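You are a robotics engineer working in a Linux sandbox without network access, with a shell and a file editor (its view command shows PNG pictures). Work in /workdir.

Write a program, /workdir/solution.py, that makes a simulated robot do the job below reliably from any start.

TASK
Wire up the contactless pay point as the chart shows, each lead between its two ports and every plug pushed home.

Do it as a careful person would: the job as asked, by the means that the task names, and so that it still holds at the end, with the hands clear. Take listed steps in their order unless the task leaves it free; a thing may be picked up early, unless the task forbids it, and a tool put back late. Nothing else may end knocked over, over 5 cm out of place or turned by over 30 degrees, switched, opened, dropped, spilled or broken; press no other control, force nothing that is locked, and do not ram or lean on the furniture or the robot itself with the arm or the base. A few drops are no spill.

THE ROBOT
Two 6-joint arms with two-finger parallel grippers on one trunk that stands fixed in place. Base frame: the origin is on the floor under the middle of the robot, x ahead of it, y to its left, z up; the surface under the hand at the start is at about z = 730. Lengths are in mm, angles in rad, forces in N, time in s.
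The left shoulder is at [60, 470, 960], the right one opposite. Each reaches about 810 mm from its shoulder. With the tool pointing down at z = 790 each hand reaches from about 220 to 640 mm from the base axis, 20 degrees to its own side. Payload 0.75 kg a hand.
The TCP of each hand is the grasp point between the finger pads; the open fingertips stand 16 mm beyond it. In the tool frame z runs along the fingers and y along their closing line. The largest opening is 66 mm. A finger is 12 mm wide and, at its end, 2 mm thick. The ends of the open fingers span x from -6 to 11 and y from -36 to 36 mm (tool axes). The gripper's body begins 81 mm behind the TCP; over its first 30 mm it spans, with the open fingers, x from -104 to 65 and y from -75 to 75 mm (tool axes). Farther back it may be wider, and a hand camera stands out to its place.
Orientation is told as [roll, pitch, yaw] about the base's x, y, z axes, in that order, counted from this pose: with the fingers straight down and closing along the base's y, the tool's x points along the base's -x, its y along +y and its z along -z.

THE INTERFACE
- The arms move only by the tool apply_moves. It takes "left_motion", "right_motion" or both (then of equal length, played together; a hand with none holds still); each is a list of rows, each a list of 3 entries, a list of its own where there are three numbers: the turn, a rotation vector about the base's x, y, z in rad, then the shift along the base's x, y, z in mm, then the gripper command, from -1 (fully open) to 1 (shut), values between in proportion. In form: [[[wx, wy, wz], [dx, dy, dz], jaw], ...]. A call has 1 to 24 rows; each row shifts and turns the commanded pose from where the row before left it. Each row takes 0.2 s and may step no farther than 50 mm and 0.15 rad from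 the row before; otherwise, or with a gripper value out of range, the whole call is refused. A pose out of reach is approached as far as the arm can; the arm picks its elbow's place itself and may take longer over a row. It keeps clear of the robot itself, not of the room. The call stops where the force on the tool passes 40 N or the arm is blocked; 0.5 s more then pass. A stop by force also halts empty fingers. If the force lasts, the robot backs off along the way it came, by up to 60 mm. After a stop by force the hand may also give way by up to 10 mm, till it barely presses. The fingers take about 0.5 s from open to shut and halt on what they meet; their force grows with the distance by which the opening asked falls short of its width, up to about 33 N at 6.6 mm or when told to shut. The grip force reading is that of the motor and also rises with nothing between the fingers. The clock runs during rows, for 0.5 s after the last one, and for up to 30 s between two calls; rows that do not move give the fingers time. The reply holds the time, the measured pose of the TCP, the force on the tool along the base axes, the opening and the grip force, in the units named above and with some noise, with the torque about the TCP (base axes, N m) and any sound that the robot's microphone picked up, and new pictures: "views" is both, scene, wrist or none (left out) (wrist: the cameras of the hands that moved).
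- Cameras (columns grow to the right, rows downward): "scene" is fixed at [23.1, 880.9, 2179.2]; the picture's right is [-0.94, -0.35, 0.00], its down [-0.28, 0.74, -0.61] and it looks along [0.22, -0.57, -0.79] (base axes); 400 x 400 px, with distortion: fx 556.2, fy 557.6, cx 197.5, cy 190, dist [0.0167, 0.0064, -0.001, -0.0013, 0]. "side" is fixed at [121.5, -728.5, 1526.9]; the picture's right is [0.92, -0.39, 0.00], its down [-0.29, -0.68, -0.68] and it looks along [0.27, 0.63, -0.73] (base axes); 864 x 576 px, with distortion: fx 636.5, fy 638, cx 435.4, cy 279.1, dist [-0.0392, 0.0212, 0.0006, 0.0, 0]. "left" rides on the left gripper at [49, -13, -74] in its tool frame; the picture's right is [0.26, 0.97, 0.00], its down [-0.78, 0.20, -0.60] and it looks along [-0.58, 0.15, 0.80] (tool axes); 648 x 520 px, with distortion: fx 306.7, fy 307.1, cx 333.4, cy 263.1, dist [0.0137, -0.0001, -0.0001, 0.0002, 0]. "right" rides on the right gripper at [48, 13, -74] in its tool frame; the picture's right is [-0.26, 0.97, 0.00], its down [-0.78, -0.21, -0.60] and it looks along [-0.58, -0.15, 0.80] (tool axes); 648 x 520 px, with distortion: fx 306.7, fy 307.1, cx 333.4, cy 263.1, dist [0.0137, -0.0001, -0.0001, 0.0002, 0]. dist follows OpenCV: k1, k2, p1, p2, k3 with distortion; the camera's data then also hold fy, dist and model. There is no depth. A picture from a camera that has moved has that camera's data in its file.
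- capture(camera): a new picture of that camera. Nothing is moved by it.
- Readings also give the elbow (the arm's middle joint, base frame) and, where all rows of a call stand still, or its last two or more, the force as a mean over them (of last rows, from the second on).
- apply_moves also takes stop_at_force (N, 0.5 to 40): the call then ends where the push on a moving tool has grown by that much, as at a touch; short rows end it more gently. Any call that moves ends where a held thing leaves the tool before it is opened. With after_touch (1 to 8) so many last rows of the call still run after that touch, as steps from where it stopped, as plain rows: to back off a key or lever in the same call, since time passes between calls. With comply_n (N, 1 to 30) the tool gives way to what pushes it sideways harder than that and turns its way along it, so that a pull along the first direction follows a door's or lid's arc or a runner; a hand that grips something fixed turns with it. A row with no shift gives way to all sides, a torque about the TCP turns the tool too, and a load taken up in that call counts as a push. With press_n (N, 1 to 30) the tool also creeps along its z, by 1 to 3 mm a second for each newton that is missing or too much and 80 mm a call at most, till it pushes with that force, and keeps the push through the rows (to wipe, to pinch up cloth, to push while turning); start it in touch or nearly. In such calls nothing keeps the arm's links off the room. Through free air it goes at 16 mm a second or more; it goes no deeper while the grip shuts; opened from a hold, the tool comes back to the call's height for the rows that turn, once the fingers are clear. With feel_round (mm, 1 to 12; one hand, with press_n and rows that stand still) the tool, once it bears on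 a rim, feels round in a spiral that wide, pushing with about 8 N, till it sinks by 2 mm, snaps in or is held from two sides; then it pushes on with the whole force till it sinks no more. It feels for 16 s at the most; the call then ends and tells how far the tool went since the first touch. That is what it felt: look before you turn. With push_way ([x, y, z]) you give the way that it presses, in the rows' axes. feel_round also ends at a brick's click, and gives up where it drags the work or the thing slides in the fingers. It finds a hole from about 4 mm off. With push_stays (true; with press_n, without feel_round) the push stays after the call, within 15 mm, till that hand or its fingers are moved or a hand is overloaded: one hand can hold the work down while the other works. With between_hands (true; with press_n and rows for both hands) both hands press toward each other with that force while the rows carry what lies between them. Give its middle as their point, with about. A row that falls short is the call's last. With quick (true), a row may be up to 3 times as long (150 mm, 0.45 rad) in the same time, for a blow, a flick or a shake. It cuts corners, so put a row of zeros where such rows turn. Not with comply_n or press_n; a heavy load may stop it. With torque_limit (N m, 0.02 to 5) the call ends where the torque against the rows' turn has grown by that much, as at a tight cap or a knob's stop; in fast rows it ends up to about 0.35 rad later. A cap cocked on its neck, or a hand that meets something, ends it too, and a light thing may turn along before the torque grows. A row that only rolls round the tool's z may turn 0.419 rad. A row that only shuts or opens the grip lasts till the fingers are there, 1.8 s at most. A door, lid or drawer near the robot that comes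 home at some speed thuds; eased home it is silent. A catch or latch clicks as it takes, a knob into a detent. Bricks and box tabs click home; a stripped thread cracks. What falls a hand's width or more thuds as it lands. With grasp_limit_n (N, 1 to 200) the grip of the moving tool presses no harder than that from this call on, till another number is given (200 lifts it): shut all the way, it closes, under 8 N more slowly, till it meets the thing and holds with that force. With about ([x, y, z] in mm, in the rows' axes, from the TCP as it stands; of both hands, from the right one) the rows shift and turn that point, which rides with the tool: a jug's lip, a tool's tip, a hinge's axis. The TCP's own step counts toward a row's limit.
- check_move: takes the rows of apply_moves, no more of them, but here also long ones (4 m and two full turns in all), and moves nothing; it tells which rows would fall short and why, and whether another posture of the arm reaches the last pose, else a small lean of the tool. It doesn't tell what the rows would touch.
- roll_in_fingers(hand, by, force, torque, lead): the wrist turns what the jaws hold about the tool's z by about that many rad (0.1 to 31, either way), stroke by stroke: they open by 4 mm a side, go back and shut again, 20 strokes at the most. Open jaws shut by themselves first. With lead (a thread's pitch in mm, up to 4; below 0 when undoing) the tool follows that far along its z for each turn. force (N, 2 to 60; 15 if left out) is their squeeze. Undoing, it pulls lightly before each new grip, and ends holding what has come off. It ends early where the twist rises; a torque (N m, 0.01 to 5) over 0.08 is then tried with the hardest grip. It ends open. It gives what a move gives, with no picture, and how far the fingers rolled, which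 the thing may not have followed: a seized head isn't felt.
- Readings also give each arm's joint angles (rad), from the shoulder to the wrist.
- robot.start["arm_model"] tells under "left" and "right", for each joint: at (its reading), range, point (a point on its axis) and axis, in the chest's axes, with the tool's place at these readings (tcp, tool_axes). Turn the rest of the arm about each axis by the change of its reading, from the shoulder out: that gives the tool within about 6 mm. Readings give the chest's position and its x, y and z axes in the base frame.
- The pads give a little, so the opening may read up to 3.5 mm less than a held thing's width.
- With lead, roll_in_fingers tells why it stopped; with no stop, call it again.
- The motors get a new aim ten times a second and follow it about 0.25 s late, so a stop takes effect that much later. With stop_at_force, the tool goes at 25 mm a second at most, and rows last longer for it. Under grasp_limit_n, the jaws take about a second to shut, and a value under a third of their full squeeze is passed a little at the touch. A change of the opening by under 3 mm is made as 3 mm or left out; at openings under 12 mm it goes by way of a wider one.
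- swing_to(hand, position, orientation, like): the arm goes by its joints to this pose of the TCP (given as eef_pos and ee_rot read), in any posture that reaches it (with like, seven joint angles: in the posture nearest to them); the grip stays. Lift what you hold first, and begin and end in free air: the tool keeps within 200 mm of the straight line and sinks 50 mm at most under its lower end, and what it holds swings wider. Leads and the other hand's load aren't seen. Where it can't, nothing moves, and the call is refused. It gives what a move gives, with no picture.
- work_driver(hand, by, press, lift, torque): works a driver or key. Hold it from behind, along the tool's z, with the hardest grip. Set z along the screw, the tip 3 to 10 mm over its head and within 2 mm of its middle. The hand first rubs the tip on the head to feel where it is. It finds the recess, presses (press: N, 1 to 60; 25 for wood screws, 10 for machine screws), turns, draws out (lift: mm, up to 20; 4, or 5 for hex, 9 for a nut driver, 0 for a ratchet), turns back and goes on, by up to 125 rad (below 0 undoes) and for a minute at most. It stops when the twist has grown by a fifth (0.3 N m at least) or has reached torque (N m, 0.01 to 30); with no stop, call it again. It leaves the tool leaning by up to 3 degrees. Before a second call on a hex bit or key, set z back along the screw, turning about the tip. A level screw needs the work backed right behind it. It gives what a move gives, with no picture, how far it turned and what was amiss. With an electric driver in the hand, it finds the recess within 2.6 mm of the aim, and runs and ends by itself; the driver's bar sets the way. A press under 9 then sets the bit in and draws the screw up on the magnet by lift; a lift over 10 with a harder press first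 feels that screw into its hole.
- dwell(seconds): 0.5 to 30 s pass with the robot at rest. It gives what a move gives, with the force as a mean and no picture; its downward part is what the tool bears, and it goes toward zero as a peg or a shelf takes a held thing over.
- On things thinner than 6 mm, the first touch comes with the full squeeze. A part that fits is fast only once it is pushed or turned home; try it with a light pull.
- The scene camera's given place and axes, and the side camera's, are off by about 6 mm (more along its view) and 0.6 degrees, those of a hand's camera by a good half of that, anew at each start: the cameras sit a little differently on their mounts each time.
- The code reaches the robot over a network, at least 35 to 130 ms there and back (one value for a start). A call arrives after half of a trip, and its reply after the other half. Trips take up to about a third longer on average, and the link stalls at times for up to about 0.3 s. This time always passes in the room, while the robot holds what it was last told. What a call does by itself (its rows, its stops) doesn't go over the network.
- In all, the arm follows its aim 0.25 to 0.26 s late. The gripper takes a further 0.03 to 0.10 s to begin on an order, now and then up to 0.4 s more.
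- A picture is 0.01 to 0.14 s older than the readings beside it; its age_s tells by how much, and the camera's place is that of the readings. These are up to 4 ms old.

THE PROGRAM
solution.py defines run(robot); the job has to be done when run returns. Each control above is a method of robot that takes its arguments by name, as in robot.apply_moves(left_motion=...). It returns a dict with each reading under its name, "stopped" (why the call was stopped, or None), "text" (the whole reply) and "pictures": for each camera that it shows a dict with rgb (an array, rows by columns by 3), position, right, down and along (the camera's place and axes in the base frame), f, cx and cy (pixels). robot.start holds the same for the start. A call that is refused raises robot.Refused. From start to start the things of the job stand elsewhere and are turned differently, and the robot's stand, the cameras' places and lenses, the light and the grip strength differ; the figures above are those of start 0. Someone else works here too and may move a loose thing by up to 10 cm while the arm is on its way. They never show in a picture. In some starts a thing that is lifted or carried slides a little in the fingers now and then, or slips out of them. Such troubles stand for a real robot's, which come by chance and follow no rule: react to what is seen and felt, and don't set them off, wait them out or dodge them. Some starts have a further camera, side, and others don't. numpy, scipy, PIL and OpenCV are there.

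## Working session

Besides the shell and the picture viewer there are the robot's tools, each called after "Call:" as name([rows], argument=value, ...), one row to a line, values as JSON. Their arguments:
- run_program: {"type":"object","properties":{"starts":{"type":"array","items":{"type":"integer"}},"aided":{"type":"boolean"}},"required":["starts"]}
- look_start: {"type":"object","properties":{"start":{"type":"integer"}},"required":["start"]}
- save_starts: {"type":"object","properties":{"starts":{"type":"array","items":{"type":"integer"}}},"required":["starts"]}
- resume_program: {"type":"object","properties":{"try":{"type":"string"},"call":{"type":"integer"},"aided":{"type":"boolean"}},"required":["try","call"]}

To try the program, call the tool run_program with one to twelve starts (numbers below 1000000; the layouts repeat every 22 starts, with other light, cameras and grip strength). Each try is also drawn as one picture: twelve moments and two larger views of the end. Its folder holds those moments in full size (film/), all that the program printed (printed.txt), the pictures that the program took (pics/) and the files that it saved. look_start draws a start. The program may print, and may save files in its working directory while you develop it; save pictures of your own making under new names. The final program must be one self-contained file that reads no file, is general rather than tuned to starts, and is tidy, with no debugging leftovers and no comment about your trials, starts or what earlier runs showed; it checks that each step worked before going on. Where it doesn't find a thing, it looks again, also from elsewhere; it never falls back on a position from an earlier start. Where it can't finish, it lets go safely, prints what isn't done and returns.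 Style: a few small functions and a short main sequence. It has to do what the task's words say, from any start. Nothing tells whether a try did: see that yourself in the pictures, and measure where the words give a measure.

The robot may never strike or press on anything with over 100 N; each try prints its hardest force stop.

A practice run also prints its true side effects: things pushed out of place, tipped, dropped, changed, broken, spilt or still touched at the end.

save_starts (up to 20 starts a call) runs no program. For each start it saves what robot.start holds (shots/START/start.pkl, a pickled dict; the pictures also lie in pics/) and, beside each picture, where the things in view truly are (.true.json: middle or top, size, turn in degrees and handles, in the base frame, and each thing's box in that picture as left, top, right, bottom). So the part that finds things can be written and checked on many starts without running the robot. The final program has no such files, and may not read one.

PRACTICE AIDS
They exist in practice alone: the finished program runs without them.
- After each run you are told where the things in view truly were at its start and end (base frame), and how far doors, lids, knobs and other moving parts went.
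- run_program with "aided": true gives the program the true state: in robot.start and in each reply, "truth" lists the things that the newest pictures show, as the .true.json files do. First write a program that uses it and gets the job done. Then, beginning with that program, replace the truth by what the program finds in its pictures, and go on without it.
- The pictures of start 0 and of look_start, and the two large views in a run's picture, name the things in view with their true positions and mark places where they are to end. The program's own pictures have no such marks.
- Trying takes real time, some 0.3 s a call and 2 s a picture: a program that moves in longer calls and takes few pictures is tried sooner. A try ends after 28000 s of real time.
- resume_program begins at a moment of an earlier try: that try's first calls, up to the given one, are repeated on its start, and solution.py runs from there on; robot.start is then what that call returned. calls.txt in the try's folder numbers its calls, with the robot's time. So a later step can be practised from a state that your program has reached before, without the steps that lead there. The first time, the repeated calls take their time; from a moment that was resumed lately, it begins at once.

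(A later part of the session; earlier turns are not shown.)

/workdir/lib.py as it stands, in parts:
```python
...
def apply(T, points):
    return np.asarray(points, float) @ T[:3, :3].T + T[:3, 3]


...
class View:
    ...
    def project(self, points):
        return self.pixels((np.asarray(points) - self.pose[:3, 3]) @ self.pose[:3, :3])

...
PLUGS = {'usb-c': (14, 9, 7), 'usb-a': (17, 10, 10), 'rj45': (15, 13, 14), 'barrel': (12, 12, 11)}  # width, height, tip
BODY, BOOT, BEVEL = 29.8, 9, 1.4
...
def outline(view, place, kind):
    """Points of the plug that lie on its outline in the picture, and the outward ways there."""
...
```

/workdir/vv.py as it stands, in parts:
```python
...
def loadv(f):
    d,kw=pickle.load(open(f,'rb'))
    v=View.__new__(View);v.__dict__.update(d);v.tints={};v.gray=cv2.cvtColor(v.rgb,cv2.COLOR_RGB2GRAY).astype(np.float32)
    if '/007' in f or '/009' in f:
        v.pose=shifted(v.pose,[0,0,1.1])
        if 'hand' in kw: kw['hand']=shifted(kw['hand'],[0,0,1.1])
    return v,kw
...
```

```bash
cd /workdir && cat src/f_plugs.py src/g_handle.py dev.py exp.py
```

```text
# ---------------------------------------------------------------- seeing plugs

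# A plug's frame: from the middle of its body, x toward its metal tip, z up.
PLUGS = {'usb-c': (14, 9, 7), 'usb-a': (17, 10, 10), 'rj45': (15, 13, 14), 'barrel': (12, 12, 11)}  # width, height, tip
BODY, BOOT, BEVEL = 29.8, 9, 1.4
KINDS = {'grey': ['usb-a'], 'yellow': ['rj45'], 'green': ['usb-a', 'usb-c'], 'red': ['barrel']}
HUES = {'grey': (-0.23, 0.32), 'yellow': (-0.04, -1.2), 'green': (-1.0, -0.29), 'red': (0.88, 0.16)}  # against the wood
TABLE_X, TABLE_Y = np.arange(-290, -16, 2.0), np.arange(-480, 440, 2.0)


def tint(view, colour):
    """How much each pixel has this lead's colour, from 0 to 1."""
    if colour not in view.tints:
        table = view.sample(view.rgb, grid(TABLE_X[::3], TABLE_Y[::3], 0)).reshape(-1, 3)
        wood = np.median(np.r_[table[table.sum(1) > 170], [[137, 104, 74]]], axis=0)
        light = np.log((cv2.GaussianBlur(np.float32(view.rgb), (0, 0), 0.8) + 4) / np.float32(wood))
        x, y = np.float32(HUES[colour]) / norm(HUES[colour]) ** 2
        red, blue = light[..., 0] - light[..., 1], light[..., 2] - light[..., 1]
        along, across = red * x + blue * y, red * y - blue * x
        bright = np.clip(4 * (light.mean(2) + (0.65 if colour == 'grey' else 1.5)), 0, 1)
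        view.tints[colour] = np.float32(np.clip(1.7 * along - 0.45, 0, 1) * np.clip(2 - 4 * abs(across), 0, 1) * bright)
    return view.tints[colour]


def solids(kind):
    """Points on the hulls of a plug's body and of its boot."""
    width, height, _ = PLUGS[kind]
    ways = np.stack(np.meshgrid(*[[0, 0.5, 1]] * 3), -1).reshape(-1, 3)[1:]
    corner = np.array([BODY, width - 0.3, height - 0.2]) / 2 - BEVEL + BEVEL * ways / norm(ways, axis=1, keepdims=True)
    body = (np.stack(np.meshgrid(*[[-1, 1]] * 3), -1).reshape(-1, 1, 3) * corner).reshape(-1, 3)
    turn = np.linspace(0, 2 * np.pi, 16, endpoint=False)
    boot = [np.c_[0 * turn - BODY / 2 - back, radius * np.cos(turn), radius * np.sin(turn)]
            for back, radius in ((0, 4.1), (2 * BOOT, 1.9))]
    return body, np.concatenate(boot)


def outline(view, place, kind):
    """Points of the plug that lie on its outline in the picture, and the outward ways there."""
    clouds, points, normals, scale = solids(kind), [], [], view.scale(place)
    flat = [np.float32(view.project(apply(place, cloud))) for cloud in clouds]
    hulls = [cv2.convexHull(f, returnPoints=False)[:, 0] for f in flat]
    for part in (0, 1):
        for a, b in zip(hulls[part], np.roll(hulls[part], -1)):
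            start, run, step = clouds[part][a], clouds[part][b] - clouds[part][a], flat[part][b] - flat[part][a]
            count = int(min(norm(step) / scale, norm(run)) / (1 + part))
            for share in (np.arange(count) + 0.5) / max(count, 1):
                inside = cv2.pointPolygonTest(flat[1 - part][hulls[1 - part]], tuple(flat[part][a] + share * step), True)
                if inside < -2 and start[0] + share * run[0] > -BODY / 2 - BOOT:
                    points.append(start + share * run)
                    normals.append(np.array([step[1], -step[0]]) / norm(step))
    return np.reshape(points, (-1, 3)), np.reshape(normals, (-1, 2))


def strangeness(view, place, colour):
    """How far each pixel's colour lies from that of the plug at this place; shade counts for little."""
    inner = apply(place, grid(np.linspace(-11, 11, 9), np.linspace(-4, 4, 5), 3))
    weight = view.sample(tint(view, colour), inner)[..., None] ** 2 + 1e-4
    own = np.float32((view.sample(view.rgb, inner) * weight).sum((0, 1)) / weight.sum() + 1)
    image = cv2.GaussianBlur(np.float32(view.rgb), (0, 0), 0.7) / np.float32(norm(own))
    along = image @ (own / norm(own))
    return np.sqrt(np.maximum((image ** 2).sum(2) - along ** 2, 0) + (0.2 * (along - 1)) ** 2)


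def edges_near(strange, spots, normals, reach):
    """Where the plug's colour ends along each normal, within the reach, and how clear that is (0 to 1)."""
    offsets = np.arange(-reach - 1, reach + 1.1, 0.25)
    profile = values_at(strange, spots[:, None] + offsets[:, None] * normals[:, None], 1)
    rise = (profile[:, 8:] - profile[:, :-8]) * np.clip(2 - profile[:, :-8] / 0.2, 0, 1)
    return spots + offsets[4:-4][rise.argmax(1), None] * normals, np.clip(rise.max(1) / 0.04 - 0.3, 0, 1)


def fit_plug(view, guess, colour, kind, spread):
    """The plug's pose within about the spread round the guess, and the share of its outline that shows there."""
    scale, strange = view.scale(guess), strangeness(view, guess, colour)
    points, normals = outline(view, guess, kind)

    def pixels(steps):
        T = guess @ pose(steps[..., :3], steps[..., 3:])
        return view.project(points @ T[..., :3, :3].swapaxes(-1, -2) + T[..., None, :3, 3])

    def worth(steps, slop):
        inside, outside = pixels(steps) + np.multiply.outer([-1, 1], normals[None] * max(slop * scale, 1))
        rise = np.clip((values_at(strange, outside) - values_at(strange, inside, 1)) / 0.1, 0, 1)
        return (values_at(tint(view, colour), inside) * (0.3 + rise)).mean(1) - 0.003 * ((steps / spread) ** 2).sum(1)

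    def misfit(s):
        miss = ((pixels(s) - edges) * normals).sum(1)
        return np.r_[1.2 * clear * miss / np.sqrt(1 + (miss / 0.8) ** 2), s / spread]

    if len(points) < 30:
        return guess, 0
    step = climb(worth, spread, 600, ((1, 2.5), (0.5, 1.7), (0.3, 1), (0.15, 0.7), (0.08, 0.5)))[0]
    for reach in (max(scale, 2), 2, 2):
        points, normals = outline(view, guess @ pose(step[:3], step[3:]), kind)
        if len(points) < 30:
            return guess, 0
        edges, clear = edges_near(strange, pixels(step), normals, reach)
        step = least_squares(misfit, step, x_scale=spread, max_nfev=8).x
    near = abs(((pixels(step) - edges) * normals).sum(1)) < 1
    tinted = values_at(tint(view, colour), (pixels(step) - max(scale, 2) * normals)[None])[0]
    return guess @ pose(step[:3], step[3:]), (clear * near * np.minimum(2.5 * tinted, 1)).mean()


def stencil(yaw):
    """Weights round a plug's middle, seen from above: for its colour on it, against it round about."""
    x, y, _ = abs(np.moveaxis(apply(placed([40, 0, 0]) @ placed([0, 0, 0], yaw=-yaw), grid(*[np.arange(-44, 45, 2.0)] * 2, 0)), -1, 0))
    x -= 40
    on = (abs(x) < 14) & (y < 6) | (abs(x + 22) < 16) & (y < 2.5)
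    off = (abs(x) < 20) & (abs(y - 15) < 3) | (abs(x - 32) < 7) & (y < 8) | (abs(x + 28) < 7) & (abs(y - 10) < 3)
    return np.float32(on / on.sum() - off / off.sum())


YAWS = np.linspace(-np.pi, np.pi, 32, endpoint=False)
STENCILS = [stencil(yaw) for yaw in YAWS]
ON_TABLE = np.array([0.02, 0.02, 0.12, 3, 3, 0.7])


def tail(view, place, colour):
    """How clearly a lead leaves the back of the plug, from 0 to 1."""
    across = view.sample(tint(view, colour), apply(place, grid(np.arange(-34, -21.0), np.arange(-12, 13.0), 0)), np.nan)
    return np.clip(np.nan_to_num(2 * np.mean(across[:, 9:16].max(1) - across[:, [0, 2, -3, -1]].mean(1)), nan=0.75), 0, 1)


def plugs_in(view, colour):
    """The plugs of this colour that lie on the table in a picture: quality, kind and pose."""
    top = view.sample(tint(view, colour), grid(TABLE_X, TABLE_Y, 6))
    fits = np.array([cv2.filter2D(top, -1, s) + 0.1 * np.cos(yaw) for s, yaw in zip(STENCILS, YAWS)])
    found = []
    for _ in range(5):
        k, i, j = np.unravel_index(fits.argmax(), fits.shape)
        if fits[k, i, j] < 0.55:
            break
        fits[:, np.hypot(TABLE_X[:, None] - TABLE_X[i], TABLE_Y - TABLE_Y[j]) < 30] = 0
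        readings = []
        for kind in KINDS[colour]:
            place = placed([TABLE_X[i], TABLE_Y[j], PLUGS[kind][1] / 2], yaw=YAWS[k])
            place, quality = fit_plug(view, place, colour, kind, ON_TABLE)
            readings.append((quality * tail(view, place, colour), kind, place))
        found.append(max(readings, key=lambda r: r[0]))
    return found


# ---------------------------------------------------------------- taking plugs

PITCHES = [0.4, 0.33, 0.47, 0.26, 0.54, 0.6, 0.2, 0.66]  # of the hand, best first
CARRY_Z, CARRY_X = 58, -85
STEADY = np.array([0.015, 0.02, 0.015, 0.8, 1.0, 0.6])  # a plug's place in the fingers just after the grip
SLID = np.array([0.015, 0.15, 0.02, 4, 0.7, 4])


class Plug:
    def __init__(self, colour, kind, place):
        self.colour, self.kind, self.place = colour, kind, place
        self.width, self.height, self.tip = PLUGS[kind]
        self.held = None  # its pose in the hand

    def grip(self, pitch, along=3):
        """The hand's pose on the plug, its lower corners just above the table."""
        return hand_pose([along, 0, 0.8 + 6 * np.sin(pitch) - self.height / 2], pitch)


def flat(place):
    return placed(place[:3, 3], yaw=np.arctan2(place[1, 0], place[0, 0]))


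def before_port(y, gap):
    """A plug's pose in line with a port, with this gap between its body and the device."""
    return placed([-BODY / 2 - gap, y, PORT_Z])


def in_reach(rig, arm, goals):
    for goal in goals:
        q, short = rig.joints(arm, goal, arm.at)
        if short > 0.5 or min((q - arm.limits[0]).min(), (arm.limits[1] - q).min()) < 0.045 or q[4] < 0.3:
            return False
    return True


def ways(rig, plug, source, target):
    """The arms and pitches with which the plug can be taken at one place and set at another."""
    for pitch in PITCHES:
        for arm in sorted(rig.arms, key=lambda a: -a.sign * (target[1, 3] + rig.row[4])):
            if in_reach(rig, arm, [place @ plug.grip(pitch) for place in (target, flat(source))]):
                yield arm, pitch


def pick_up(rig, arm, plug, pitch):
    rig.set_jaws(arm, 66)
    rig.move(arm, shifted(flat(plug.place) @ pose(shift=[-35, 0, 0]) @ plug.grip(pitch), [0, 0, 65]))
    view = rig.look(arm)
    found = [f for f in plugs_in(view, plug.colour) if f[0] > 0.5]
    quality, kind, plug.place = min(found, key=lambda f: norm((f[2] - plug.place)[:2, 3]))
    keep(view, 'hover', place=plug.place, kind=kind, colour=plug.colour, q=quality)
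    rig.set_jaws(arm, plug.width + 18)
    rig.settle(arm, shifted(flat(plug.place) @ plug.grip(pitch), [0, 0, 22]), 2)
    view = rig.look(arm)
    plug.place, quality = fit_plug(view, plug.place, plug.colour, plug.kind, ON_TABLE * [1, 1, 0.4, 1, 1, 1])
    keep(view, 'near', place=plug.place, kind=kind, colour=plug.colour, q=quality)
    grip = flat(plug.place) @ plug.grip(pitch)
    rig.move(arm, shifted(grip, [0, 0, 6]))
    ok = rig.settle(arm, grip, 1.2)
    rig.set_jaws(arm, 0)
    along, _, up = (inv(rig.where(arm) @ inv(plug.grip(pitch))) @ plug.place)[:3, 3]
    plug.held = inv(plug.grip(pitch)) @ pose(shift=[along, 0, up])
    dbg('grip', plug.colour, ok, along, up, arm.opening, plug.width, arm.play * 1000)
    lifted = flat(plug.place)
    lifted[[0, 2], 3] = min(lifted[0, 3], CARRY_X), CARRY_Z
    rig.move(arm, lifted @ inv(plug.held))
    view = rig.look(arm)
    hand = view.pose @ arm.to_hand
    place, quality = fit_plug(view, hand @ plug.held, plug.colour, plug.kind, STEADY)
    keep(view, 'lifted', place=place, kind=kind, colour=plug.colour, q=quality)
    dbg('held', quality, between(hand @ plug.held, place) * [57, 57, 57, 1, 1, 1])
    plug.held = inv(hand) @ place


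def watch_held(view, arm, plug):
    """Follow the plug if it has slid in the fingers. Gives the share of its outline that shows."""
    hand = view.pose @ arm.to_hand
    same, slid = (fit_plug(view, hand @ plug.held, plug.colour, plug.kind, s) for s in (STEADY / 10, SLID))
    dbg('watch', same[1], slid[1], between(same[0], slid[0]) * [57, 57, 57, 1, 1, 1], len(view.points))
    if slid[1] > max(same[1] + 0.15, 0.45):
        plug.held = inv(hand) @ slid[0]
    keep(view, 'watch', place=hand @ plug.held, kind=plug.kind, colour=plug.colour, q=max(same[1], slid[1]))
    return max(same[1], slid[1])


def loose_plugs(views, colour):
    found = sorted((f for view in views for f in plugs_in(view, colour) if f[0] > 0.5), key=lambda f: -f[0])
    kept = []
    for _, kind, place in found:
        if all(norm((place - plug.place)[:2, 3]) > 25 for plug in kept):
            kept.append(Plug(colour, kind, place))
    return kept



import pickle as _pk, time as _time
_LOG=open('dev.txt','w',buffering=1) if __name__!='lib' else None
def dbg(*a):
    if _LOG: print(*[np.round(x,2).tolist() if isinstance(x,(np.ndarray,float,np.floating)) else x for x in a],file=_LOG)
_n=[0]
def keep(view,tag,**kw):
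    _n[0]+=1
    _pk.dump((dict(view.__dict__,gray=None,tints=None),kw),open(f'v{_n[0]:03d}_{tag}.pkl','wb'))
def truth(rig,colour):
    return [t for t in rig.reply.get('truth',[]) if t['name']==colour+' plug']
def run(robot):
    rig=Rig(robot);survey(rig);dbg('row',rig.row);log=[]
    views=[v for a in rig.arms for v in a.views[-3:]]
    for a in rig.arms:
        for v in a.views: v.pose=rig.to_row()@a.true_camera(a.error,v.read,*v.joints)
        dbg([round(float(np.sqrt(np.mean((v.project(v.points)-v.spots)**2))),2) for v in a.views if len(v.points)])
    for colour,pick,py in (('grey',max,194.8),('green',max,334.7),('yellow',min,-185.2),('red',min,-310.5)):
        plug=pick(loose_plugs(views,colour)[:2],key=lambda p:p.place[1,3])
        if colour=='green': plug=Plug(colour,'usb-c',plug.place)
        w=next(ways(rig,plug,plug.place,before_port(py,-5)),None)
        if not w: dbg('no way',colour);continue
        arm,pitch=w;dbg('=====',colour,arm.side,pitch)
        pick_up(rig,arm,plug,pitch)
        rig.move(arm,placed([CARRY_X,py,CARRY_Z])@inv(plug.held))
        for gap in(45,18):
            rig.move(arm,before_port(py,gap+plug.tip)@inv(plug.held));watch_held(rig.look(arm),arm,plug)
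        nose=apply(plug.held,[BODY/2+plug.tip,0,0])
        def note(tag):
            r=rig.reply;T=rig.where(arm)@plug.held;p=apply(rig.where(arm),nose)-[0,py,PORT_Z];heard=[l for l in r['text'].split('\n') if l.startswith('heard')]
            log.append(dict(side=arm.side,colour=colour,tag=tag,aim=arm.aim,q=arm.q,f=r.get(arm.side+'_mean force'),f1=r[arm.side+'_ft_force'],t=r[arm.side+'_ft_torque'],chain=arm.chain(arm.q),p=p))
            dbg(tag,p,between(np.eye(4),T)[:3]*57,r.get(arm.side+'_mean force'),heard,r['stopped'])
            return bool(heard)
        for off in([0,3.5],[0,2],[0,0]):
            ok=rig.settle(arm,shifted(before_port(py,10+plug.tip),[0,*off])@inv(plug.held),1,nose)
            ok=rig.settle(arm,shifted(before_port(py,4+plug.tip),[0,*off])@inv(plug.held),.6,nose);note(f'off{off} {ok}')
            watch_held(rig.look(arm),arm,plug)
            rig.move(arm,shifted(before_port(py,1.5+plug.tip),[0,*off])@inv(plug.held));note('1.5')
            lag=arm.aim-arm.q
            rig.move(arm,shifted(before_port(py,-4+plug.tip),[0,*off])@inv(plug.held));note('-4')
            snapped=False
            for F in(4,8,12,16,20,24,28):
                T,axes,points=arm.hand(arm.q);push=np.cross(axes,apply(T,nose)-points)@inv(rig.to_row())[:3,0]*F/STIFFNESS
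                rig.command(arm,arm.q+lag+push);snapped=note(f'F{F}')
                if snapped or rig.reply['stopped']: break
            rig.command(arm,arm.q+lag);note('relax')
            view=rig.picture(arm);prior=view.pose;fit_pose(view,prior,np.repeat([.02,3],3));dbg('contact view',between(prior,view.pose)*[57,57,57,1,1,1]);watch_held(view,arm,plug)
            if snapped: break
        dbg([ (t['centre'],t['tilt'],t['foot_top_z']) for t in truth(rig,colour)])
        rig.set_jaws(arm,plug.width+12);note('open');rig.move(arm,shifted(rig.where(arm),[-12,0,45]));rig.set_jaws(arm,66)
        rig.move(arm,hand_pose([-90,py,80],pitch));keep(rig.look(arm),'after',place=before_port(py,0),kind=plug.kind,colour=colour,q=0)
        rig.move(arm,rest_pose(rig,arm))
        _pk.dump(log,open('log.pkl','wb'))
```

```bash
cd /workdir && python - <<'E'
import re
for s in (7,3):
    t=open(f'runs/010_start{s}/dev.txt').read()
    t=re.sub(r'(\d\.\d\d)\d+',r'\1',t)
    if s==7: print(t)
E
ls runs/010_start7 | head -80; cat vv.py util.py
```

```text
row [0.0, 0.0, 0.0, 492.05, 47.08, 728.2]
[0.23, 0.22, 0.32, 0.38, 0.35, 0.24, 0.25, 0.22, 0.24]
[0.21, 0.16, 0.28, 0.22, 0.22, 0.15, 0.23, 0.14, 0.19]
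===== grey left 0.4
grip grey True 0.13 0.67 15.8 17 [3.0, 11.0, 5.5, 3.94, 1.35, 3.02]
held 0.56 [-0.11, 0.0, 0.08, -0.05, -0.07, 0.09]
watch 0.54 0.56 [0.09, 0.71, 0.37, -0.95, -0.15, 0.95] 2
watch 0.56 0.58 [0.23, 1.38, 0.39, -0.86, -0.13, 0.8] 2
off[0, 3.5] True [-4.19, 0.06, 3.27] [-0.02, 0.07, -0.06] [5.34, -4.07, -4.73] [] None
watch 0.37 0.46 [0.14, -2.51, -0.59, -0.8, -0.05, 0.15] 2
1.5 [-3.03, 0.26, 2.59] [0.07, 0.34, -0.02] [-5.48, 3.61, 1.88] [] None
-4 [1.57, -0.61, 2.08] [0.24, 0.35, -0.23] [-7.58, 4.03, 3.51] [] None
F4 [2.51, -0.49, 2.36] [0.14, 0.17, -0.11] [-8.15, 3.36, 0.42] [] None
F8 [3.54, -0.14, 2.32] [0.09, 0.06, 0.27] [-14.12, 5.53, -1.97] [] None
F12 [4.53, -0.08, 2.22] [-0.22, 0.04, 0.36] [-19.55, 7.31, -2.72] [] None
F16 [5.93, -0.4, 2.24] [-0.37, -0.02, 0.18] [-24.01, 9.07, -4.49] [] None
F20 [7.73, -0.51, 2.68] [-0.62, -0.14, -0.33] [-29.86, 11.14, -5.55] [] None
F24 [8.16, -0.29, 2.84] [-0.62, -0.26, -0.04] [-36.89, 13.2, -3.25] [] stopped in row 3 (left hand): the force on the tool passed its limit at 40 N (the readings are from after the stop); the commanded pose is now the measured one
relax [8.18, -0.35, 2.61] [-0.22, 0.27, 0.15] [-15.9, 9.21, 7.57] [] None
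contact view [0.0, 0.0, 0.0, 0.0, 0.0, 0.0]
watch 0.15 0.18 [0.09, -11.85, 0.86, -2.34, -1.59, -13.9] 0
off[0, 2] True [-3.77, 0.12, 1.97] [-0.13, -0.06, -0.12] [0.7, -1.34, 2.7] [] None
watch 0.17 0.5 [0.25, 3.98, -0.48, 0.41, 0.03, -1.4] 3
1.5 [-1.31, 0.95, 4.56] [0.03, -0.13, 0.12] [6.53, -4.72, -4.8] [] None
-4 [0.71, -0.49, 4.21] [0.06, 0.37, -0.07] [-8.72, 5.1, 3.9] [] None
F4 [0.79, -0.47, 4.36] [0.06, 0.48, -0.07] [-2.2, -0.75, -4.56] [] None
F8 [1.41, -0.14, 4.81] [-0.09, 0.36, 0.08] [-3.11, -0.83, -10.82] [] None
F12 [1.59, -0.07, 4.78] [-0.09, 0.42, -0.2] [-7.96, 1.18, -11.97] [] None
F16 [3.3, -0.11, 5.31] [-0.34, 0.35, -0.16] [-12.27, 2.88, -12.97] [] None
F20 [4.11, -0.3, 6.07] [-0.59, 0.22, -0.0] [-18.3, 3.57, -11.3] [] None
F24 [4.39, -0.36, 6.21] [-0.7, 0.33, -0.11] [-25.62, 6.79, -10.9] [] None
F28 [5.19, -0.37, 6.51] [-0.8, 0.32, -0.1] [-30.43, 8.52, -10.06] [] None
relax [4.93, -0.14, 6.92] [-0.78, 0.09, 0.01] [4.38, -3.89, -4.58] [] None
contact view [-0.05, 0.03, -0.02, 0.01, -0.05, -0.11]
watch 0.18 0.43 [0.09, 6.41, -0.11, 0.01, 0.05, -0.71] 1
off[0, 0] True [-4.73, 0.08, 3.15] [0.02, -0.13, -0.0] [1.64, -1.61, -5.15] [] None
watch 0.23 0.52 [-0.15, 6.94, 0.48, -0.33, -0.01, -0.49] 3
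1.5 [-2.64, -1.36, 6.56] [-0.02, -0.06, -0.02] [1.45, -1.18, 2.23] [] None
-4 [-0.93, -1.87, 4.17] [-0.05, 0.51, -0.3] [-8.86, 4.54, 4.22] [] None
F4 [-0.92, -1.98, 4.02] [-0.04, 0.39, -0.3] [-4.28, -0.11, 2.92] [] None
F8 [-0.92, -2.07, 3.92] [-0.14, 0.39, -0.25] [-6.29, 0.09, 0.14] [] None
F12 [-0.89, -2.18, 4.31] [0.06, 0.23, -0.29] [-11.16, 1.87, -1.66] [] None
F16 [-0.79, -2.18, 4.31] [0.11, 0.23, -0.32] [-16.72, 4.05, -3.53] [] None
F20 [-0.63, -2.23, 4.95] [0.45, -0.04, -0.27] [-19.86, 4.13, -4.25] [] None
F24 [-0.2, -2.17, 5.47] [0.65, -0.25, -0.37] [-25.55, 5.26, -4.12] [] None
F28 [2.22, -2.18, 8.34] [1.16, -0.98, -0.45] [-31.74, 6.46, 1.7] [] None
relax [1.4, -2.31, 7.6] [1.39, -0.91, -0.97] [-0.65, -0.66, 2.25] [] None
contact view [-0.05, -0.34, -0.41, -1.32, 0.5, -0.32]
watch 0.15 0.68 [0.26, 10.94, -0.23, -2.05, 0.24, -0.53] 4
[([465.0, 238.0, 766.0], 79, [756.0, 776.0]), ([426.0, -13.0, 735.0], 90, [730.0, 740.0])]
open [2.11, -2.74, 7.14] [1.25, 9.75, -1.28] [0.06, -0.91, 2.53] [] None
===== green left 0.2
grip green True -0.92 -1.08 13.0 14 [1.32, 12.8, 6.84, 2.26, 0.9, 2.95]
held 0.72 [0.04, 0.75, -0.92, 0.41, 0.4, -0.36]
watch 0.72 0.75 [-0.11, 0.54, -0.21, 0.41, 0.05, -0.5] 5
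watch 0.67 0.69 [-0.11, -3.58, -0.11, 0.41, 0.04, 0.3] 4
off[0, 3.5] True [-3.88, -0.4, 3.16] [-0.01, 0.25, 0.19] [4.38, -0.97, -4.85] [] None
watch 0.47 0.70 [0.12, -6.04, -0.42, 0.85, 0.11, -0.59] 3
1.5 [-1.13, -0.94, 0.99] [-0.09, -0.27, -0.1] [-7.39, 1.61, 1.52] [] None
-4 [1.64, -0.71, 0.63] [0.16, 0.26, -0.06] [-7.89, 1.24, 1.97] [] None
F4 [1.84, -0.81, 0.63] [0.28, 0.26, -0.16] [-12.05, 2.16, 1.4] [] None
F8 [1.93, -0.91, 0.51] [0.33, 0.33, -0.55] [-22.04, 3.72, 2.44] [] None
F12 [2.09, -1.02, 0.47] [0.45, 0.16, -0.66] [-30.07, 4.43, 1.57] [] None
F16 [4.2, -1.12, 0.69] [0.61, -0.51, -0.94] [-36.51, 5.62, 3.95] [] None
F20 [9.02, -1.41, 2.24] [0.55, -1.59, -1.53] [-36.37, 6.5, -0.63] [] stopped in row 3 (left hand): the force on the tool passed its limit at 41 N (the readings are from after the stop); the commanded pose is now the measured one
relax [8.93, -1.33, 2.35] [0.78, -1.58, -1.5] [-8.57, 0.64, 2.98] [] None
contact view [0.07, -0.05, -0.0, -2.63, -0.64, 2.36]
watch 0.23 0.57 [-0.08, 5.07, 0.65, -6.45, 0.21, -1.51] 2
off[0, 2] True [1.6, -0.12, 3.97] [-0.04, 0.15, -0.08] [8.05, -1.96, -5.05] [] None
watch 0.54 0.75 [-0.08, 3.73, 0.33, -0.53, -0.17, 1.61] 3
1.5 [3.83, 1.0, 4.16] [0.05, 0.09, -0.14] [8.16, -1.55, -4.79] [] None
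-4 [9.46, -0.89, 2.7] [-0.05, -0.03, 0.07] [-6.78, 1.65, 1.76] [] None
F4 [9.68, -1.09, 2.64] [-0.15, -0.15, 0.15] [-1.53, 0.41, -5.43] [] None
F8 [10.27, -0.92, 2.49] [-0.14, -0.55, 0.2] [-7.46, 1.38, -9.31] [] None
F12 [11.75, -0.4, 3.04] [0.12, -1.22, -0.04] [-13.73, 2.36, -9.81] [] None
F16 [12.21, -0.46, 2.94] [0.18, -1.49, -0.43] [-23.9, 3.98, -6.57] [] None
F20 [12.1, -0.12, 3.09] [0.25, -1.89, -0.53] [-31.9, 4.41, -0.22] [] stopped in row 3 (left hand): the force on the tool passed its limit at 48 N (the readings are from after the stop); the commanded pose is now the measured one
relax [11.91, -0.14, 3.23] [-0.02, -2.01, -0.39] [2.75, -0.41, -0.61] [] None
contact view [0.11, -0.05, 0.0, -3.09, -0.43, 1.71]
watch 0.18 0.34 [0.01, 6.03, -0.98, -1.07, -0.32, 3.06] 2
off[0, 0] False [1.82, -0.08, 2.07] [0.1, 0.09, 0.21] [-6.58, 1.65, 1.73] [] None
watch 0.33 0.63 [-0.11, 9.35, 0.46, -0.9, -0.17, 1.92] 4
1.5 [4.96, -0.03, 6.29] [-0.04, -0.09, 0.35] [7.02, -1.57, -5.49] [] None
-4 [9.14, -1.89, 4.04] [-0.04, 0.02, -0.04] [-8.42, 1.57, 2.93] [] None
F4 [9.15, -2.07, 4.18] [0.07, -0.08, -0.28] [-2.13, 0.1, -4.66] [] None
F8 [9.28, -2.48, 4.29] [0.02, -0.36, -0.71] [-7.31, 1.18, -5.65] [] None
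F12 [9.36, -2.72, 4.38] [-0.23, -0.37, -1.22] [-15.16, 2.83, -4.5] [] None
F16 [12.17, -2.63, 5.88] [-0.66, -1.18, -1.34] [-20.64, 4.21, -3.64] [] None
F20 [12.39, -2.69, 5.97] [-1.06, -1.43, -0.97] [-30.06, 6.16, -4.05] [] None
F24 [12.39, -2.67, 6.02] [-1.62, -1.58, -0.61] [-35.43, 6.32, -4.03] [] None
F28 [11.86, -2.53, 5.68] [-2.13, -1.51, -0.27] None [] stopped in row 2 (left hand): the force on the tool passed its limit at 55 N (the readings are from after the stop); the commanded pose is now the measured one
relax [11.36, -3.02, 5.58] [-1.98, -1.49, -0.6] [5.54, -0.97, -4.8] [] None
contact view [0.06, -0.07, 0.02, -3.72, -0.46, 1.32]
watch 0.15 0.52 [0.17, 10.28, -0.65, -2.15, 0.24, 0.74] 2
[([466.0, 377.0, 769.0], 80, [760.0, 778.0]), ([414.0, 303.0, 735.0], 90, [730.0, 740.0])]
open [11.05, -3.34, 5.67] [-1.73, 8.82, -1.43] [4.9, -0.9, -5.25] [] None
===== yellow right 0.4
grip yellow False -1.81 -1.25 13.7 15 [3.2, 13.62, 6.75, 3.0, 3.32, 2.37]
held 0.74 [-0.07, -0.38, -0.07, 0.62, -0.57, 0.14]
watch 0.68 0.69 [0.34, -1.08, -0.36, 0.47, -0.23, -0.48] 5
watch 0.64 0.67 [0.1, 0.34, 0.53, -0.32, 0.05, 0.07] 4
off[0, 3.5] True [-4.29, -0.11, 3.2] [0.01, 0.08, -0.05] [5.2, 5.25, -4.36] [] None
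watch 0.64 0.69 [0.17, 1.22, 0.59, 0.16, -0.05, -0.11] 4
1.5 [-2.38, 0.62, 4.01] [-0.1, -0.02, 0.48] [-5.59, -5.59, 1.22] [] None
-4 [2.14, 1.0, 2.28] [-0.1, 0.42, -0.09] [-7.55, -6.44, 2.29] [] None
F4 [2.23, 0.97, 2.13] [0.0, 0.53, -0.39] [-11.54, -7.92, 1.5] [] None
F8 [2.23, 1.16, 2.03] [0.22, 0.54, -0.71] [-15.62, -8.59, 0.44] [] None
F12 [2.23, 1.19, 1.95] [0.22, 0.49, -0.87] [-23.08, -12.78, -0.15] [] None
F16 [2.33, 1.24, 1.86] [0.33, 0.44, -1.23] [-28.06, -14.29, 0.46] [] None
F20 [2.43, 1.35, 1.76] [0.44, 0.44, -1.47] [-31.74, -15.35, -0.32] [] None
F24 [2.32, 0.47, 1.95] [0.45, 0.4, -2.26] [-35.45, -15.58, -0.88] [] stopped in row 3 (right hand): the force on the tool passed its limit at 40 N (the readings are from after the stop); the commanded pose is now the measured one
relax [5.9, -0.34, -0.78] [0.14, 0.8, -2.91] [-11.64, -10.76, 4.26] [] None
contact view [0.15, 0.19, 0.22, -0.45, -0.52, 0.67]
watch 0.52 0.72 [0.18, 0.56, 0.52, -1.23, 0.18, 0.42] 5
off[0, 2] False [-3.51, -1.29, 0.57] [-0.1, 0.1, 0.17] [-3.97, -3.96, 1.39] [] None
watch 0.66 0.73 [-0.03, 1.61, 0.03, 0.77, -0.08, -0.23] 5
1.5 [0.0, -1.3, 1.63] [-0.21, 0.07, 0.0] [-6.38, -6.46, 1.65] [] None
-4 [3.73, -1.12, 0.26] [-0.42, 0.17, -0.08] [-6.71, -5.92, 1.3] [] None
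F4 [4.54, -0.72, 0.46] [-0.32, 0.18, -0.33] [-7.16, -4.46, -0.94] [] None
F8 [5.66, -0.57, 0.3] [-0.11, 0.12, -0.52] [-12.24, -7.39, -3.01] [] None
F12 [7.2, -0.32, 0.36] [-0.0, -0.22, -0.48] [-14.25, -6.92, -4.54] [] None
F16 [8.84, -0.2, 0.39] [0.05, -0.49, -0.68] [-19.94, -8.4, -5.71] [] None
F20 [9.55, -0.11, 0.39] [0.05, -0.49, -0.68] [-26.82, -12.32, -4.7] [] None
F24 [10.07, -0.54, 0.79] [-0.01, -0.71, -0.76] [-33.18, -15.65, -6.11] [] stopped in row 3 (right hand): the force on the tool passed its limit at 40 N (the readings are from after the stop); the commanded pose is now the measured one
relax [9.97, -0.67, 0.89] [-0.06, -0.76, -1.0] [-3.46, -3.64, 0.81] [] None
contact view [0.16, 0.3, 0.28, -0.42, -0.41, 1.03]
watch 0.55 0.69 [0.21, 3.03, 0.39, 0.36, -0.07, -0.17] 6
off[0, 0] False [-2.94, -1.31, 1.72] [-0.14, -0.07, 0.04] [5.68, 6.52, -4.29] [] None
watch 0.58 0.64 [0.0, -5.35, -0.24, -0.09, 0.21, 0.65] 5
1.5 [-1.39, -1.82, 0.35] [-0.14, -0.05, -0.18] [-4.9, -5.46, 1.96] [] None
-4 [4.5, -0.63, 1.11] [-0.19, 0.3, -0.1] [-6.87, -6.83, 2.26] [] None
F4 [5.41, -0.63, 0.86] [-0.04, 0.45, -0.14] [-9.61, -6.82, -0.02] [] None
F8 [7.64, -0.48, 1.18] [0.11, 0.44, -0.07] [-11.62, -6.53, -2.55] [] None
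F12 [9.47, -0.25, 0.81] [0.21, 0.38, -0.25] [-15.42, -8.14, -3.53] [] None
F16 [12.71, -0.47, 0.95] [0.52, 0.15, -0.38] [-18.89, -8.5, -4.89] [] None
F20 [15.05, -0.21, 0.92] [0.67, 0.02, -0.31] [-25.08, -10.9, -5.44] ['heard: snap'] None
relax [14.95, -0.54, 1.06] [0.41, 0.14, -0.26] [-8.16, -6.38, 4.37] [] None
contact view [0.21, 0.23, 0.38, -0.91, -0.68, 0.86]
watch 0.5 0.69 [-0.19, -2.56, 0.37, 0.74, -0.09, 0.09] 5
[([405.0, 39.0, 737.0], 88, [729.0, 745.0]), ([476.0, -139.0, 766.0], 89, [759.0, 773.0])]
open [14.85, -0.78, 1.15] [0.11, -2.42, 0.08] [-0.73, -1.19, 0.16] [] None
===== red right 0.26
grip red True -0.24 -0.75 10.8 12 [2.69, 14.66, 7.05, 0.9, 3.06, 1.63]
held 0.58 [-0.01, -0.08, -0.95, 0.09, -0.58, -0.17]
watch 0.55 0.67 [0.23, 2.69, -0.57, -0.77, 0.15, 0.69] 5
watch 0.40 0.66 [0.04, 0.93, -0.11, 0.28, -0.22, -0.74] 5
off[0, 3.5] False [-4.37, -0.17, 3.63] [-0.1, 0.24, -0.2] [-1.16, -0.51, -5.23] [] None
watch 0.46 0.47 [-0.15, -1.03, 0.58, -0.4, 0.02, 0.15] 3
1.5 [-1.94, 0.47, 3.32] [0.11, 0.05, 0.08] [-5.16, -3.21, 1.79] [] None
-4 [2.79, -0.22, 2.36] [-0.41, 0.54, 0.29] [-8.15, -3.82, 1.57] [] None
F4 [2.88, -0.1, 2.21] [-0.36, 0.65, 0.36] [-14.21, -5.34, 2.6] [] None
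F8 [2.97, 0.09, 1.99] [-0.31, 0.7, 0.31] [-21.25, -7.62, 1.77] [] None
F12 [2.88, 0.05, 2.03] [-0.23, 0.61, -0.35] [-28.19, -9.56, 1.46] [] None
F16 [2.98, 0.36, 1.93] [0.06, 0.62, -0.96] [-34.01, -10.53, 0.66] [] None
F20 [2.77, 1.07, 2.0] [0.17, 0.68, -1.22] [-38.48, -11.52, 0.47] [] stopped in row 3 (right hand): the force on the tool passed its limit at 40 N (the readings are from after the stop); the commanded pose is now the measured one
relax [3.14, 0.31, -0.21] [-0.1, 0.68, -1.0] [-6.56, -3.36, 2.43] [] None
contact view [0.38, 0.02, -0.59, -0.59, 0.75, 0.58]
watch 0.40 0.55 [-0.47, -6.33, 0.47, -1.86, 0.32, 1.26] 3
off[0, 2] False [-2.99, -0.1, 1.85] [-0.1, 0.16, -0.03] [-1.08, -1.12, -5.13] [] None
watch 0.56 0.54 [0.05, -0.99, 0.29, -0.83, 0.02, 0.11] 3
1.5 [-0.79, 0.5, 2.56] [0.18, -0.23, -0.02] [-5.09, -2.68, 1.57] [] None
-4 [2.73, 0.92, 1.36] [0.12, -0.24, 0.14] [-8.48, -4.03, 2.08] [] None
F4 [2.81, 1.05, 1.21] [0.11, -0.13, 0.25] [-12.13, -4.19, 2.6] [] None
F8 [2.91, 1.11, 1.1] [0.12, -0.12, 0.13] [-18.9, -6.06, 1.09] [] None
F12 [3.23, 1.71, 1.19] [0.3, -0.33, -0.5] [-24.45, -7.76, 1.46] [] None
F16 [3.33, 1.91, 1.03] [0.48, -0.43, -1.36] [-33.6, -10.91, 1.8] [] None
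F20 [3.84, 2.15, 1.28] [0.88, -0.54, -2.45] [-37.21, -12.42, 2.68] [] stopped in row 3 (right hand): the force on the tool passed its limit at 40 N (the readings are from after the stop); the commanded pose is now the measured one
relax [3.94, 2.09, 1.28] [0.87, -0.54, -2.33] [-5.06, -2.16, 2.36] [] None
contact view [0.3, 0.03, -0.56, -0.6, 0.82, 0.61]
watch 0.52 0.54 [-0.23, -0.88, 0.68, -1.98, 0.27, 0.86] 3
off[0, 0] True [-3.95, -0.5, 0.03] [0.08, -0.16, -0.05] [-6.14, -3.62, 1.48] [] None
watch 0.55 0.56 [-0.14, -1.18, 0.45, -0.58, -0.01, -1.0] 4
1.5 [-0.92, 0.03, -0.52] [0.19, -0.28, -0.13] [-6.35, -3.8, 1.64] [] None
-4 [3.98, -1.06, -1.22] [-0.23, 0.55, -0.13] [-7.19, -3.7, 2.17] [] None
F4 [5.48, -0.13, -0.89] [0.04, 0.71, -0.34] [-11.62, -4.8, 1.99] [] None
F8 [7.26, -0.85, -1.51] [0.25, 0.99, -0.63] [-19.14, -7.37, -0.43] [] None
F12 [8.78, -0.32, -1.66] [0.25, 0.88, -0.8] [-26.69, -9.83, -1.57] [] None
F16 [13.17, -0.35, -1.72] [0.53, 0.59, -0.96] [-27.19, -9.07, -5.81] ['heard: snap'] None
relax [13.19, -0.75, -1.76] [0.34, 1.09, -0.78] [-10.55, -5.09, 5.19] [] None
contact view [0.4, -0.12, -0.32, -0.18, -0.09, 0.18]
watch 0.27 0.37 [-0.24, -0.78, 0.56, -0.78, -0.38, -3.14] 2
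[([370.0, -203.0, 736.0], 90, [730.0, 742.0]), ([475.0, -265.0, 767.0], 88, [760.0, 773.0])]
open [12.98, -0.58, -1.8] [0.45, 1.21, -0.87] [-1.49, -0.93, 0.2] [] None

calls.txt
dev.txt
film
film.png
log.pkl
pics
printed.txt
solution.py
v001_hover.pkl
v002_near.pkl
v003_lifted.pkl
v004_watch.pkl
v005_watch.pkl
v006_watch.pkl
v007_watch.pkl
v008_watch.pkl
v009_watch.pkl
v010_watch.pkl
v011_watch.pkl
v012_after.pkl
v013_hover.pkl
v014_near.pkl
v015_lifted.pkl
v016_watch.pkl
v017_watch.pkl
v018_watch.pkl
v019_watch.pkl
v020_watch.pkl
v021_watch.pkl
v022_watch.pkl
v023_watch.pkl
v024_after.pkl
v025_hover.pkl
v026_near.pkl
v027_lifted.pkl
v028_watch.pkl
v029_watch.pkl
v030_watch.pkl
v031_watch.pkl
v032_watch.pkl
v033_watch.pkl
v034_watch.pkl
v035_watch.pkl
v036_after.pkl
v037_hover.pkl
v038_near.pkl
v039_lifted.pkl
v040_watch.pkl
v041_watch.pkl
v042_watch.pkl
v043_watch.pkl
v044_watch.pkl
v045_watch.pkl
v046_watch.pkl
v047_watch.pkl
v048_after.pkl
import pickle,glob,sys,numpy as np,cv2
from util import grid as montage
import lib
from lib import *
def loadv(f):
    d,kw=pickle.load(open(f,'rb'))
    v=View.__new__(View);v.__dict__.update(d);v.tints={};v.gray=cv2.cvtColor(v.rgb,cv2.COLOR_RGB2GRAY).astype(np.float32)
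    if '/007' in f or '/009' in f:
        v.pose=shifted(v.pose,[0,0,1.1])
        if 'hand' in kw: kw['hand']=shifted(kw['hand'],[0,0,1.1])
    return v,kw
def upv(v): return np.ascontiguousarray(v.rgb[::-1,::-1,::-1])
if __name__=='__main__':
    fs=[]
    for a in sys.argv[4:]: fs+=sorted(glob.glob(f'runs/{sys.argv[1]}*/{a}'))
    montage([upv(loadv(f)[0]) for f in fs],int(sys.argv[2]),sc=float(sys.argv[3]),labels=[f.split('/')[-1] for f in fs])
def crop(v,T,kind,txt='',size=130,marg=32):
    c=v.project(T[:3,3]);w=int(marg*307/norm(v.pose[:3,3]-T[:3,3]));c=np.clip(c,0,[647,519]).astype(int)
    im=np.pad(v.rgb[:,:,::-1],((w,w),(w,w),(0,0)))[c[1]:c[1]+2*w,c[0]:c[0]+2*w];sc=size/(2*w)
    im=cv2.resize(im,(size,size),interpolation=cv2.INTER_CUBIC)
    P,N=outline(v,T,kind)
    for p in P: cv2.circle(im,tuple(np.round((v.project(apply(T,p))-c+w+.5)*sc-.5).astype(int)),0 if size<200 else 1,(255,0,255),-1)
    im=np.ascontiguousarray(im[::-1,::-1]);cv2.putText(im,txt,(2,11),0,.38,(0,255,255),1,cv2.LINE_AA);return im
import pickle,json,glob,numpy as np,cv2
from scipy.spatial.transform import Rotation as Rot
def load(s): return pickle.load(open(f'/workdir/shots/{s}/start.pkl','rb'))
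def KD(p): return np.array([[p['f'],0,p['cx']],[0,p['fy'],p['cy']],[0,0,1.]]),np.array(p['dist'],float)
def Rc(p): return np.array([p['right'],p['down'],p['along']],float).T
def proj(p,X):
    X=np.asarray(X,float); sh=X.shape[:-1]
    Y=(X.reshape(-1,3)-p['position'])@Rc(p)
    x=Y[:,0]/Y[:,2];y=Y[:,1]/Y[:,2];r=x*x+y*y;k1,k2,p1,p2,k3=p['dist']
    g=1+k1*r+k2*r*r
    u=x*g+2*p1*x*y+p2*(r+2*x*x); v=y*g+p1*(r+2*y*y)+2*p2*x*y
    o=np.stack([u*p['f']+p['cx'],v*p['fy']+p['cy']],-1); o[Y[:,2]<=0]=-1e4
    return o.reshape(sh+(2,))
def ray(p,uv):
    K,D=KD(p); n=cv2.undistortPoints(np.array(uv,float).reshape(-1,1,2),K,D).reshape(-1,2)
    return np.c_[n,np.ones(len(n))]@Rc(p).T
def onz(p,uv,z):
    d=ray(p,uv); return p['position']+d*((z-p['position'][2])/d[:,2:3])
def topview(p,z=730,x0=200,x1=750,y0=-550,y1=550,s=1):
    xs=np.arange(x1,x0,-1/s);ys=np.arange(y1,y0,-1/s)
    X=np.stack(np.broadcast_arrays(xs[:,None],ys[None,:],z),-1)
    uv=proj(p,X).astype(np.float32)
    return cv2.remap(p['rgb'][:,:,::-1].copy(),uv[...,0],uv[...,1],cv2.INTER_CUBIC)
def grid(ims,cols,name='tmp/m1.png',sc=1,labels=None):
    out=[]
    for i,im in enumerate(ims):
        im=cv2.resize(np.ascontiguousarray(im),None,fx=sc,fy=sc,interpolation=cv2.INTER_AREA if sc<1 else cv2.INTER_CUBIC) if sc!=1 else np.ascontiguousarray(im).copy()
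        if im.ndim==2: im=cv2.cvtColor(im,cv2.COLOR_GRAY2BGR)
        if labels is not None: cv2.putText(im,str(labels[i]),(4,16),0,0.5,(0,255,255),1,cv2.LINE_AA)
        out.append(im)
    h=max(o.shape[0] for o in out);w=max(o.shape[1] for o in out)
    out=[np.pad(o,((0,h-o.shape[0]),(0,w-o.shape[1]),(0,0))) for o in out]
    while len(out)%cols: out.append(out[0]*0)
    cv2.imwrite('/workdir/'+name,np.vstack([np.hstack(out[i:i+cols]) for i in range(0,len(out),cols)]))
def up(p): return p['rgb'][::-1,::-1,::-1]
def planeview(p,o,u,v,w,h,s=1):
    a=np.arange(int(w*s))/s;b=np.arange(int(h*s))/s
    X=np.array(o,float)+a[None,:,None]*np.array(u,float)+b[:,None,None]*np.array(v,float)
    uv=proj(p,X).astype(np.float32)
    return cv2.remap(p['rgb'][:,:,::-1].copy(),uv[...,0],uv[...,1],cv2.INTER_CUBIC)

def plot(series,w=380,h=260,title=''):
    im=np.full((h,w,3),255,np.uint8)
    X=np.concatenate([np.asarray(s[0],float) for s in series]);Y=np.concatenate([np.asarray(s[1],float) for s in series])
    x0,x1,y0,y1=X.min(),X.max()+1e-9,Y.min(),Y.max()+1e-9
    f=lambda x,y:(int(45+(x-x0)/(x1-x0)*(w-55)),int(h-20-(y-y0)/(y1-y0)*(h-40)))
    for t in np.linspace(y0,y1,5): cv2.line(im,f(x0,t),f(x1,t),(225,225,225));cv2.putText(im,f'{t:.3g}',(0,f(x0,t)[1]+4),0,.38,(0,0,0))
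    for t in np.linspace(x0,x1,5): cv2.line(im,f(t,y0),f(t,y1),(225,225,225));cv2.putText(im,f'{t:.3g}',(f(t,y0)[0]-14,h-4),0,.38,(0,0,0))
    cols=[(200,0,0),(0,0,220),(0,150,0),(0,150,200),(150,0,150),(0,0,0)]
    for i,s in enumerate(series):
        p=[f(x,y) for x,y in zip(s[0],s[1])]
        for a in p: cv2.circle(im,a,2,cols[i%6],-1)
        if len(s)<3:
            for a,b in zip(p,p[1:]): cv2.line(im,a,b,cols[i%6])
    cv2.putText(im,title,(50,12),0,.45,(0,0,0));return im
```

```bash
cd /workdir && cat src/*.py > lib.py && cat > t18.py <<'E'
from vv import *
def zoom(v,c,w=60,size=420):
    c=np.round(v.project(c)).astype(int)
    im=np.pad(v.rgb[:,:,::-1],((w,w),(w,w),(0,0)))[c[1]:c[1]+2*w,c[0]:c[0]+2*w]
    im=cv2.resize(im,(size,size),interpolation=cv2.INTER_CUBIC)
    f=lambda P:((v.project(P)-c+w+.5)*size/(2*w)-.5)
    return im,f
if __name__=='__main__':
  ims=[];L=[]
  for fn in sys.argv[1:]:
    for f in sorted(glob.glob('runs/'+fn)):
        v,kw=loadv(f);T=kw['place'];w,h,tip=PLUGS[kw['kind']]
        im,F=zoom(v,apply(T,[BODY/2,0,0]),70,360)
        im=(255*(im/255.)**0.7).astype(np.uint8)
        for p in outline(v,T,kw['kind'])[0]: cv2.circle(im,tuple(np.int32(np.round(F(apply(T,p))))),0,(255,0,255),-1)
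        ims.append(im[::-1,::-1]);L.append(f[5:].replace('start',''))
  montage(ims,4,labels=L)
E
python t18.py '010_start7/v00[3-9]*' '010_start7/v01[01]*' '010_start7/v01[6-9]*'
```

```text
(no output)
```

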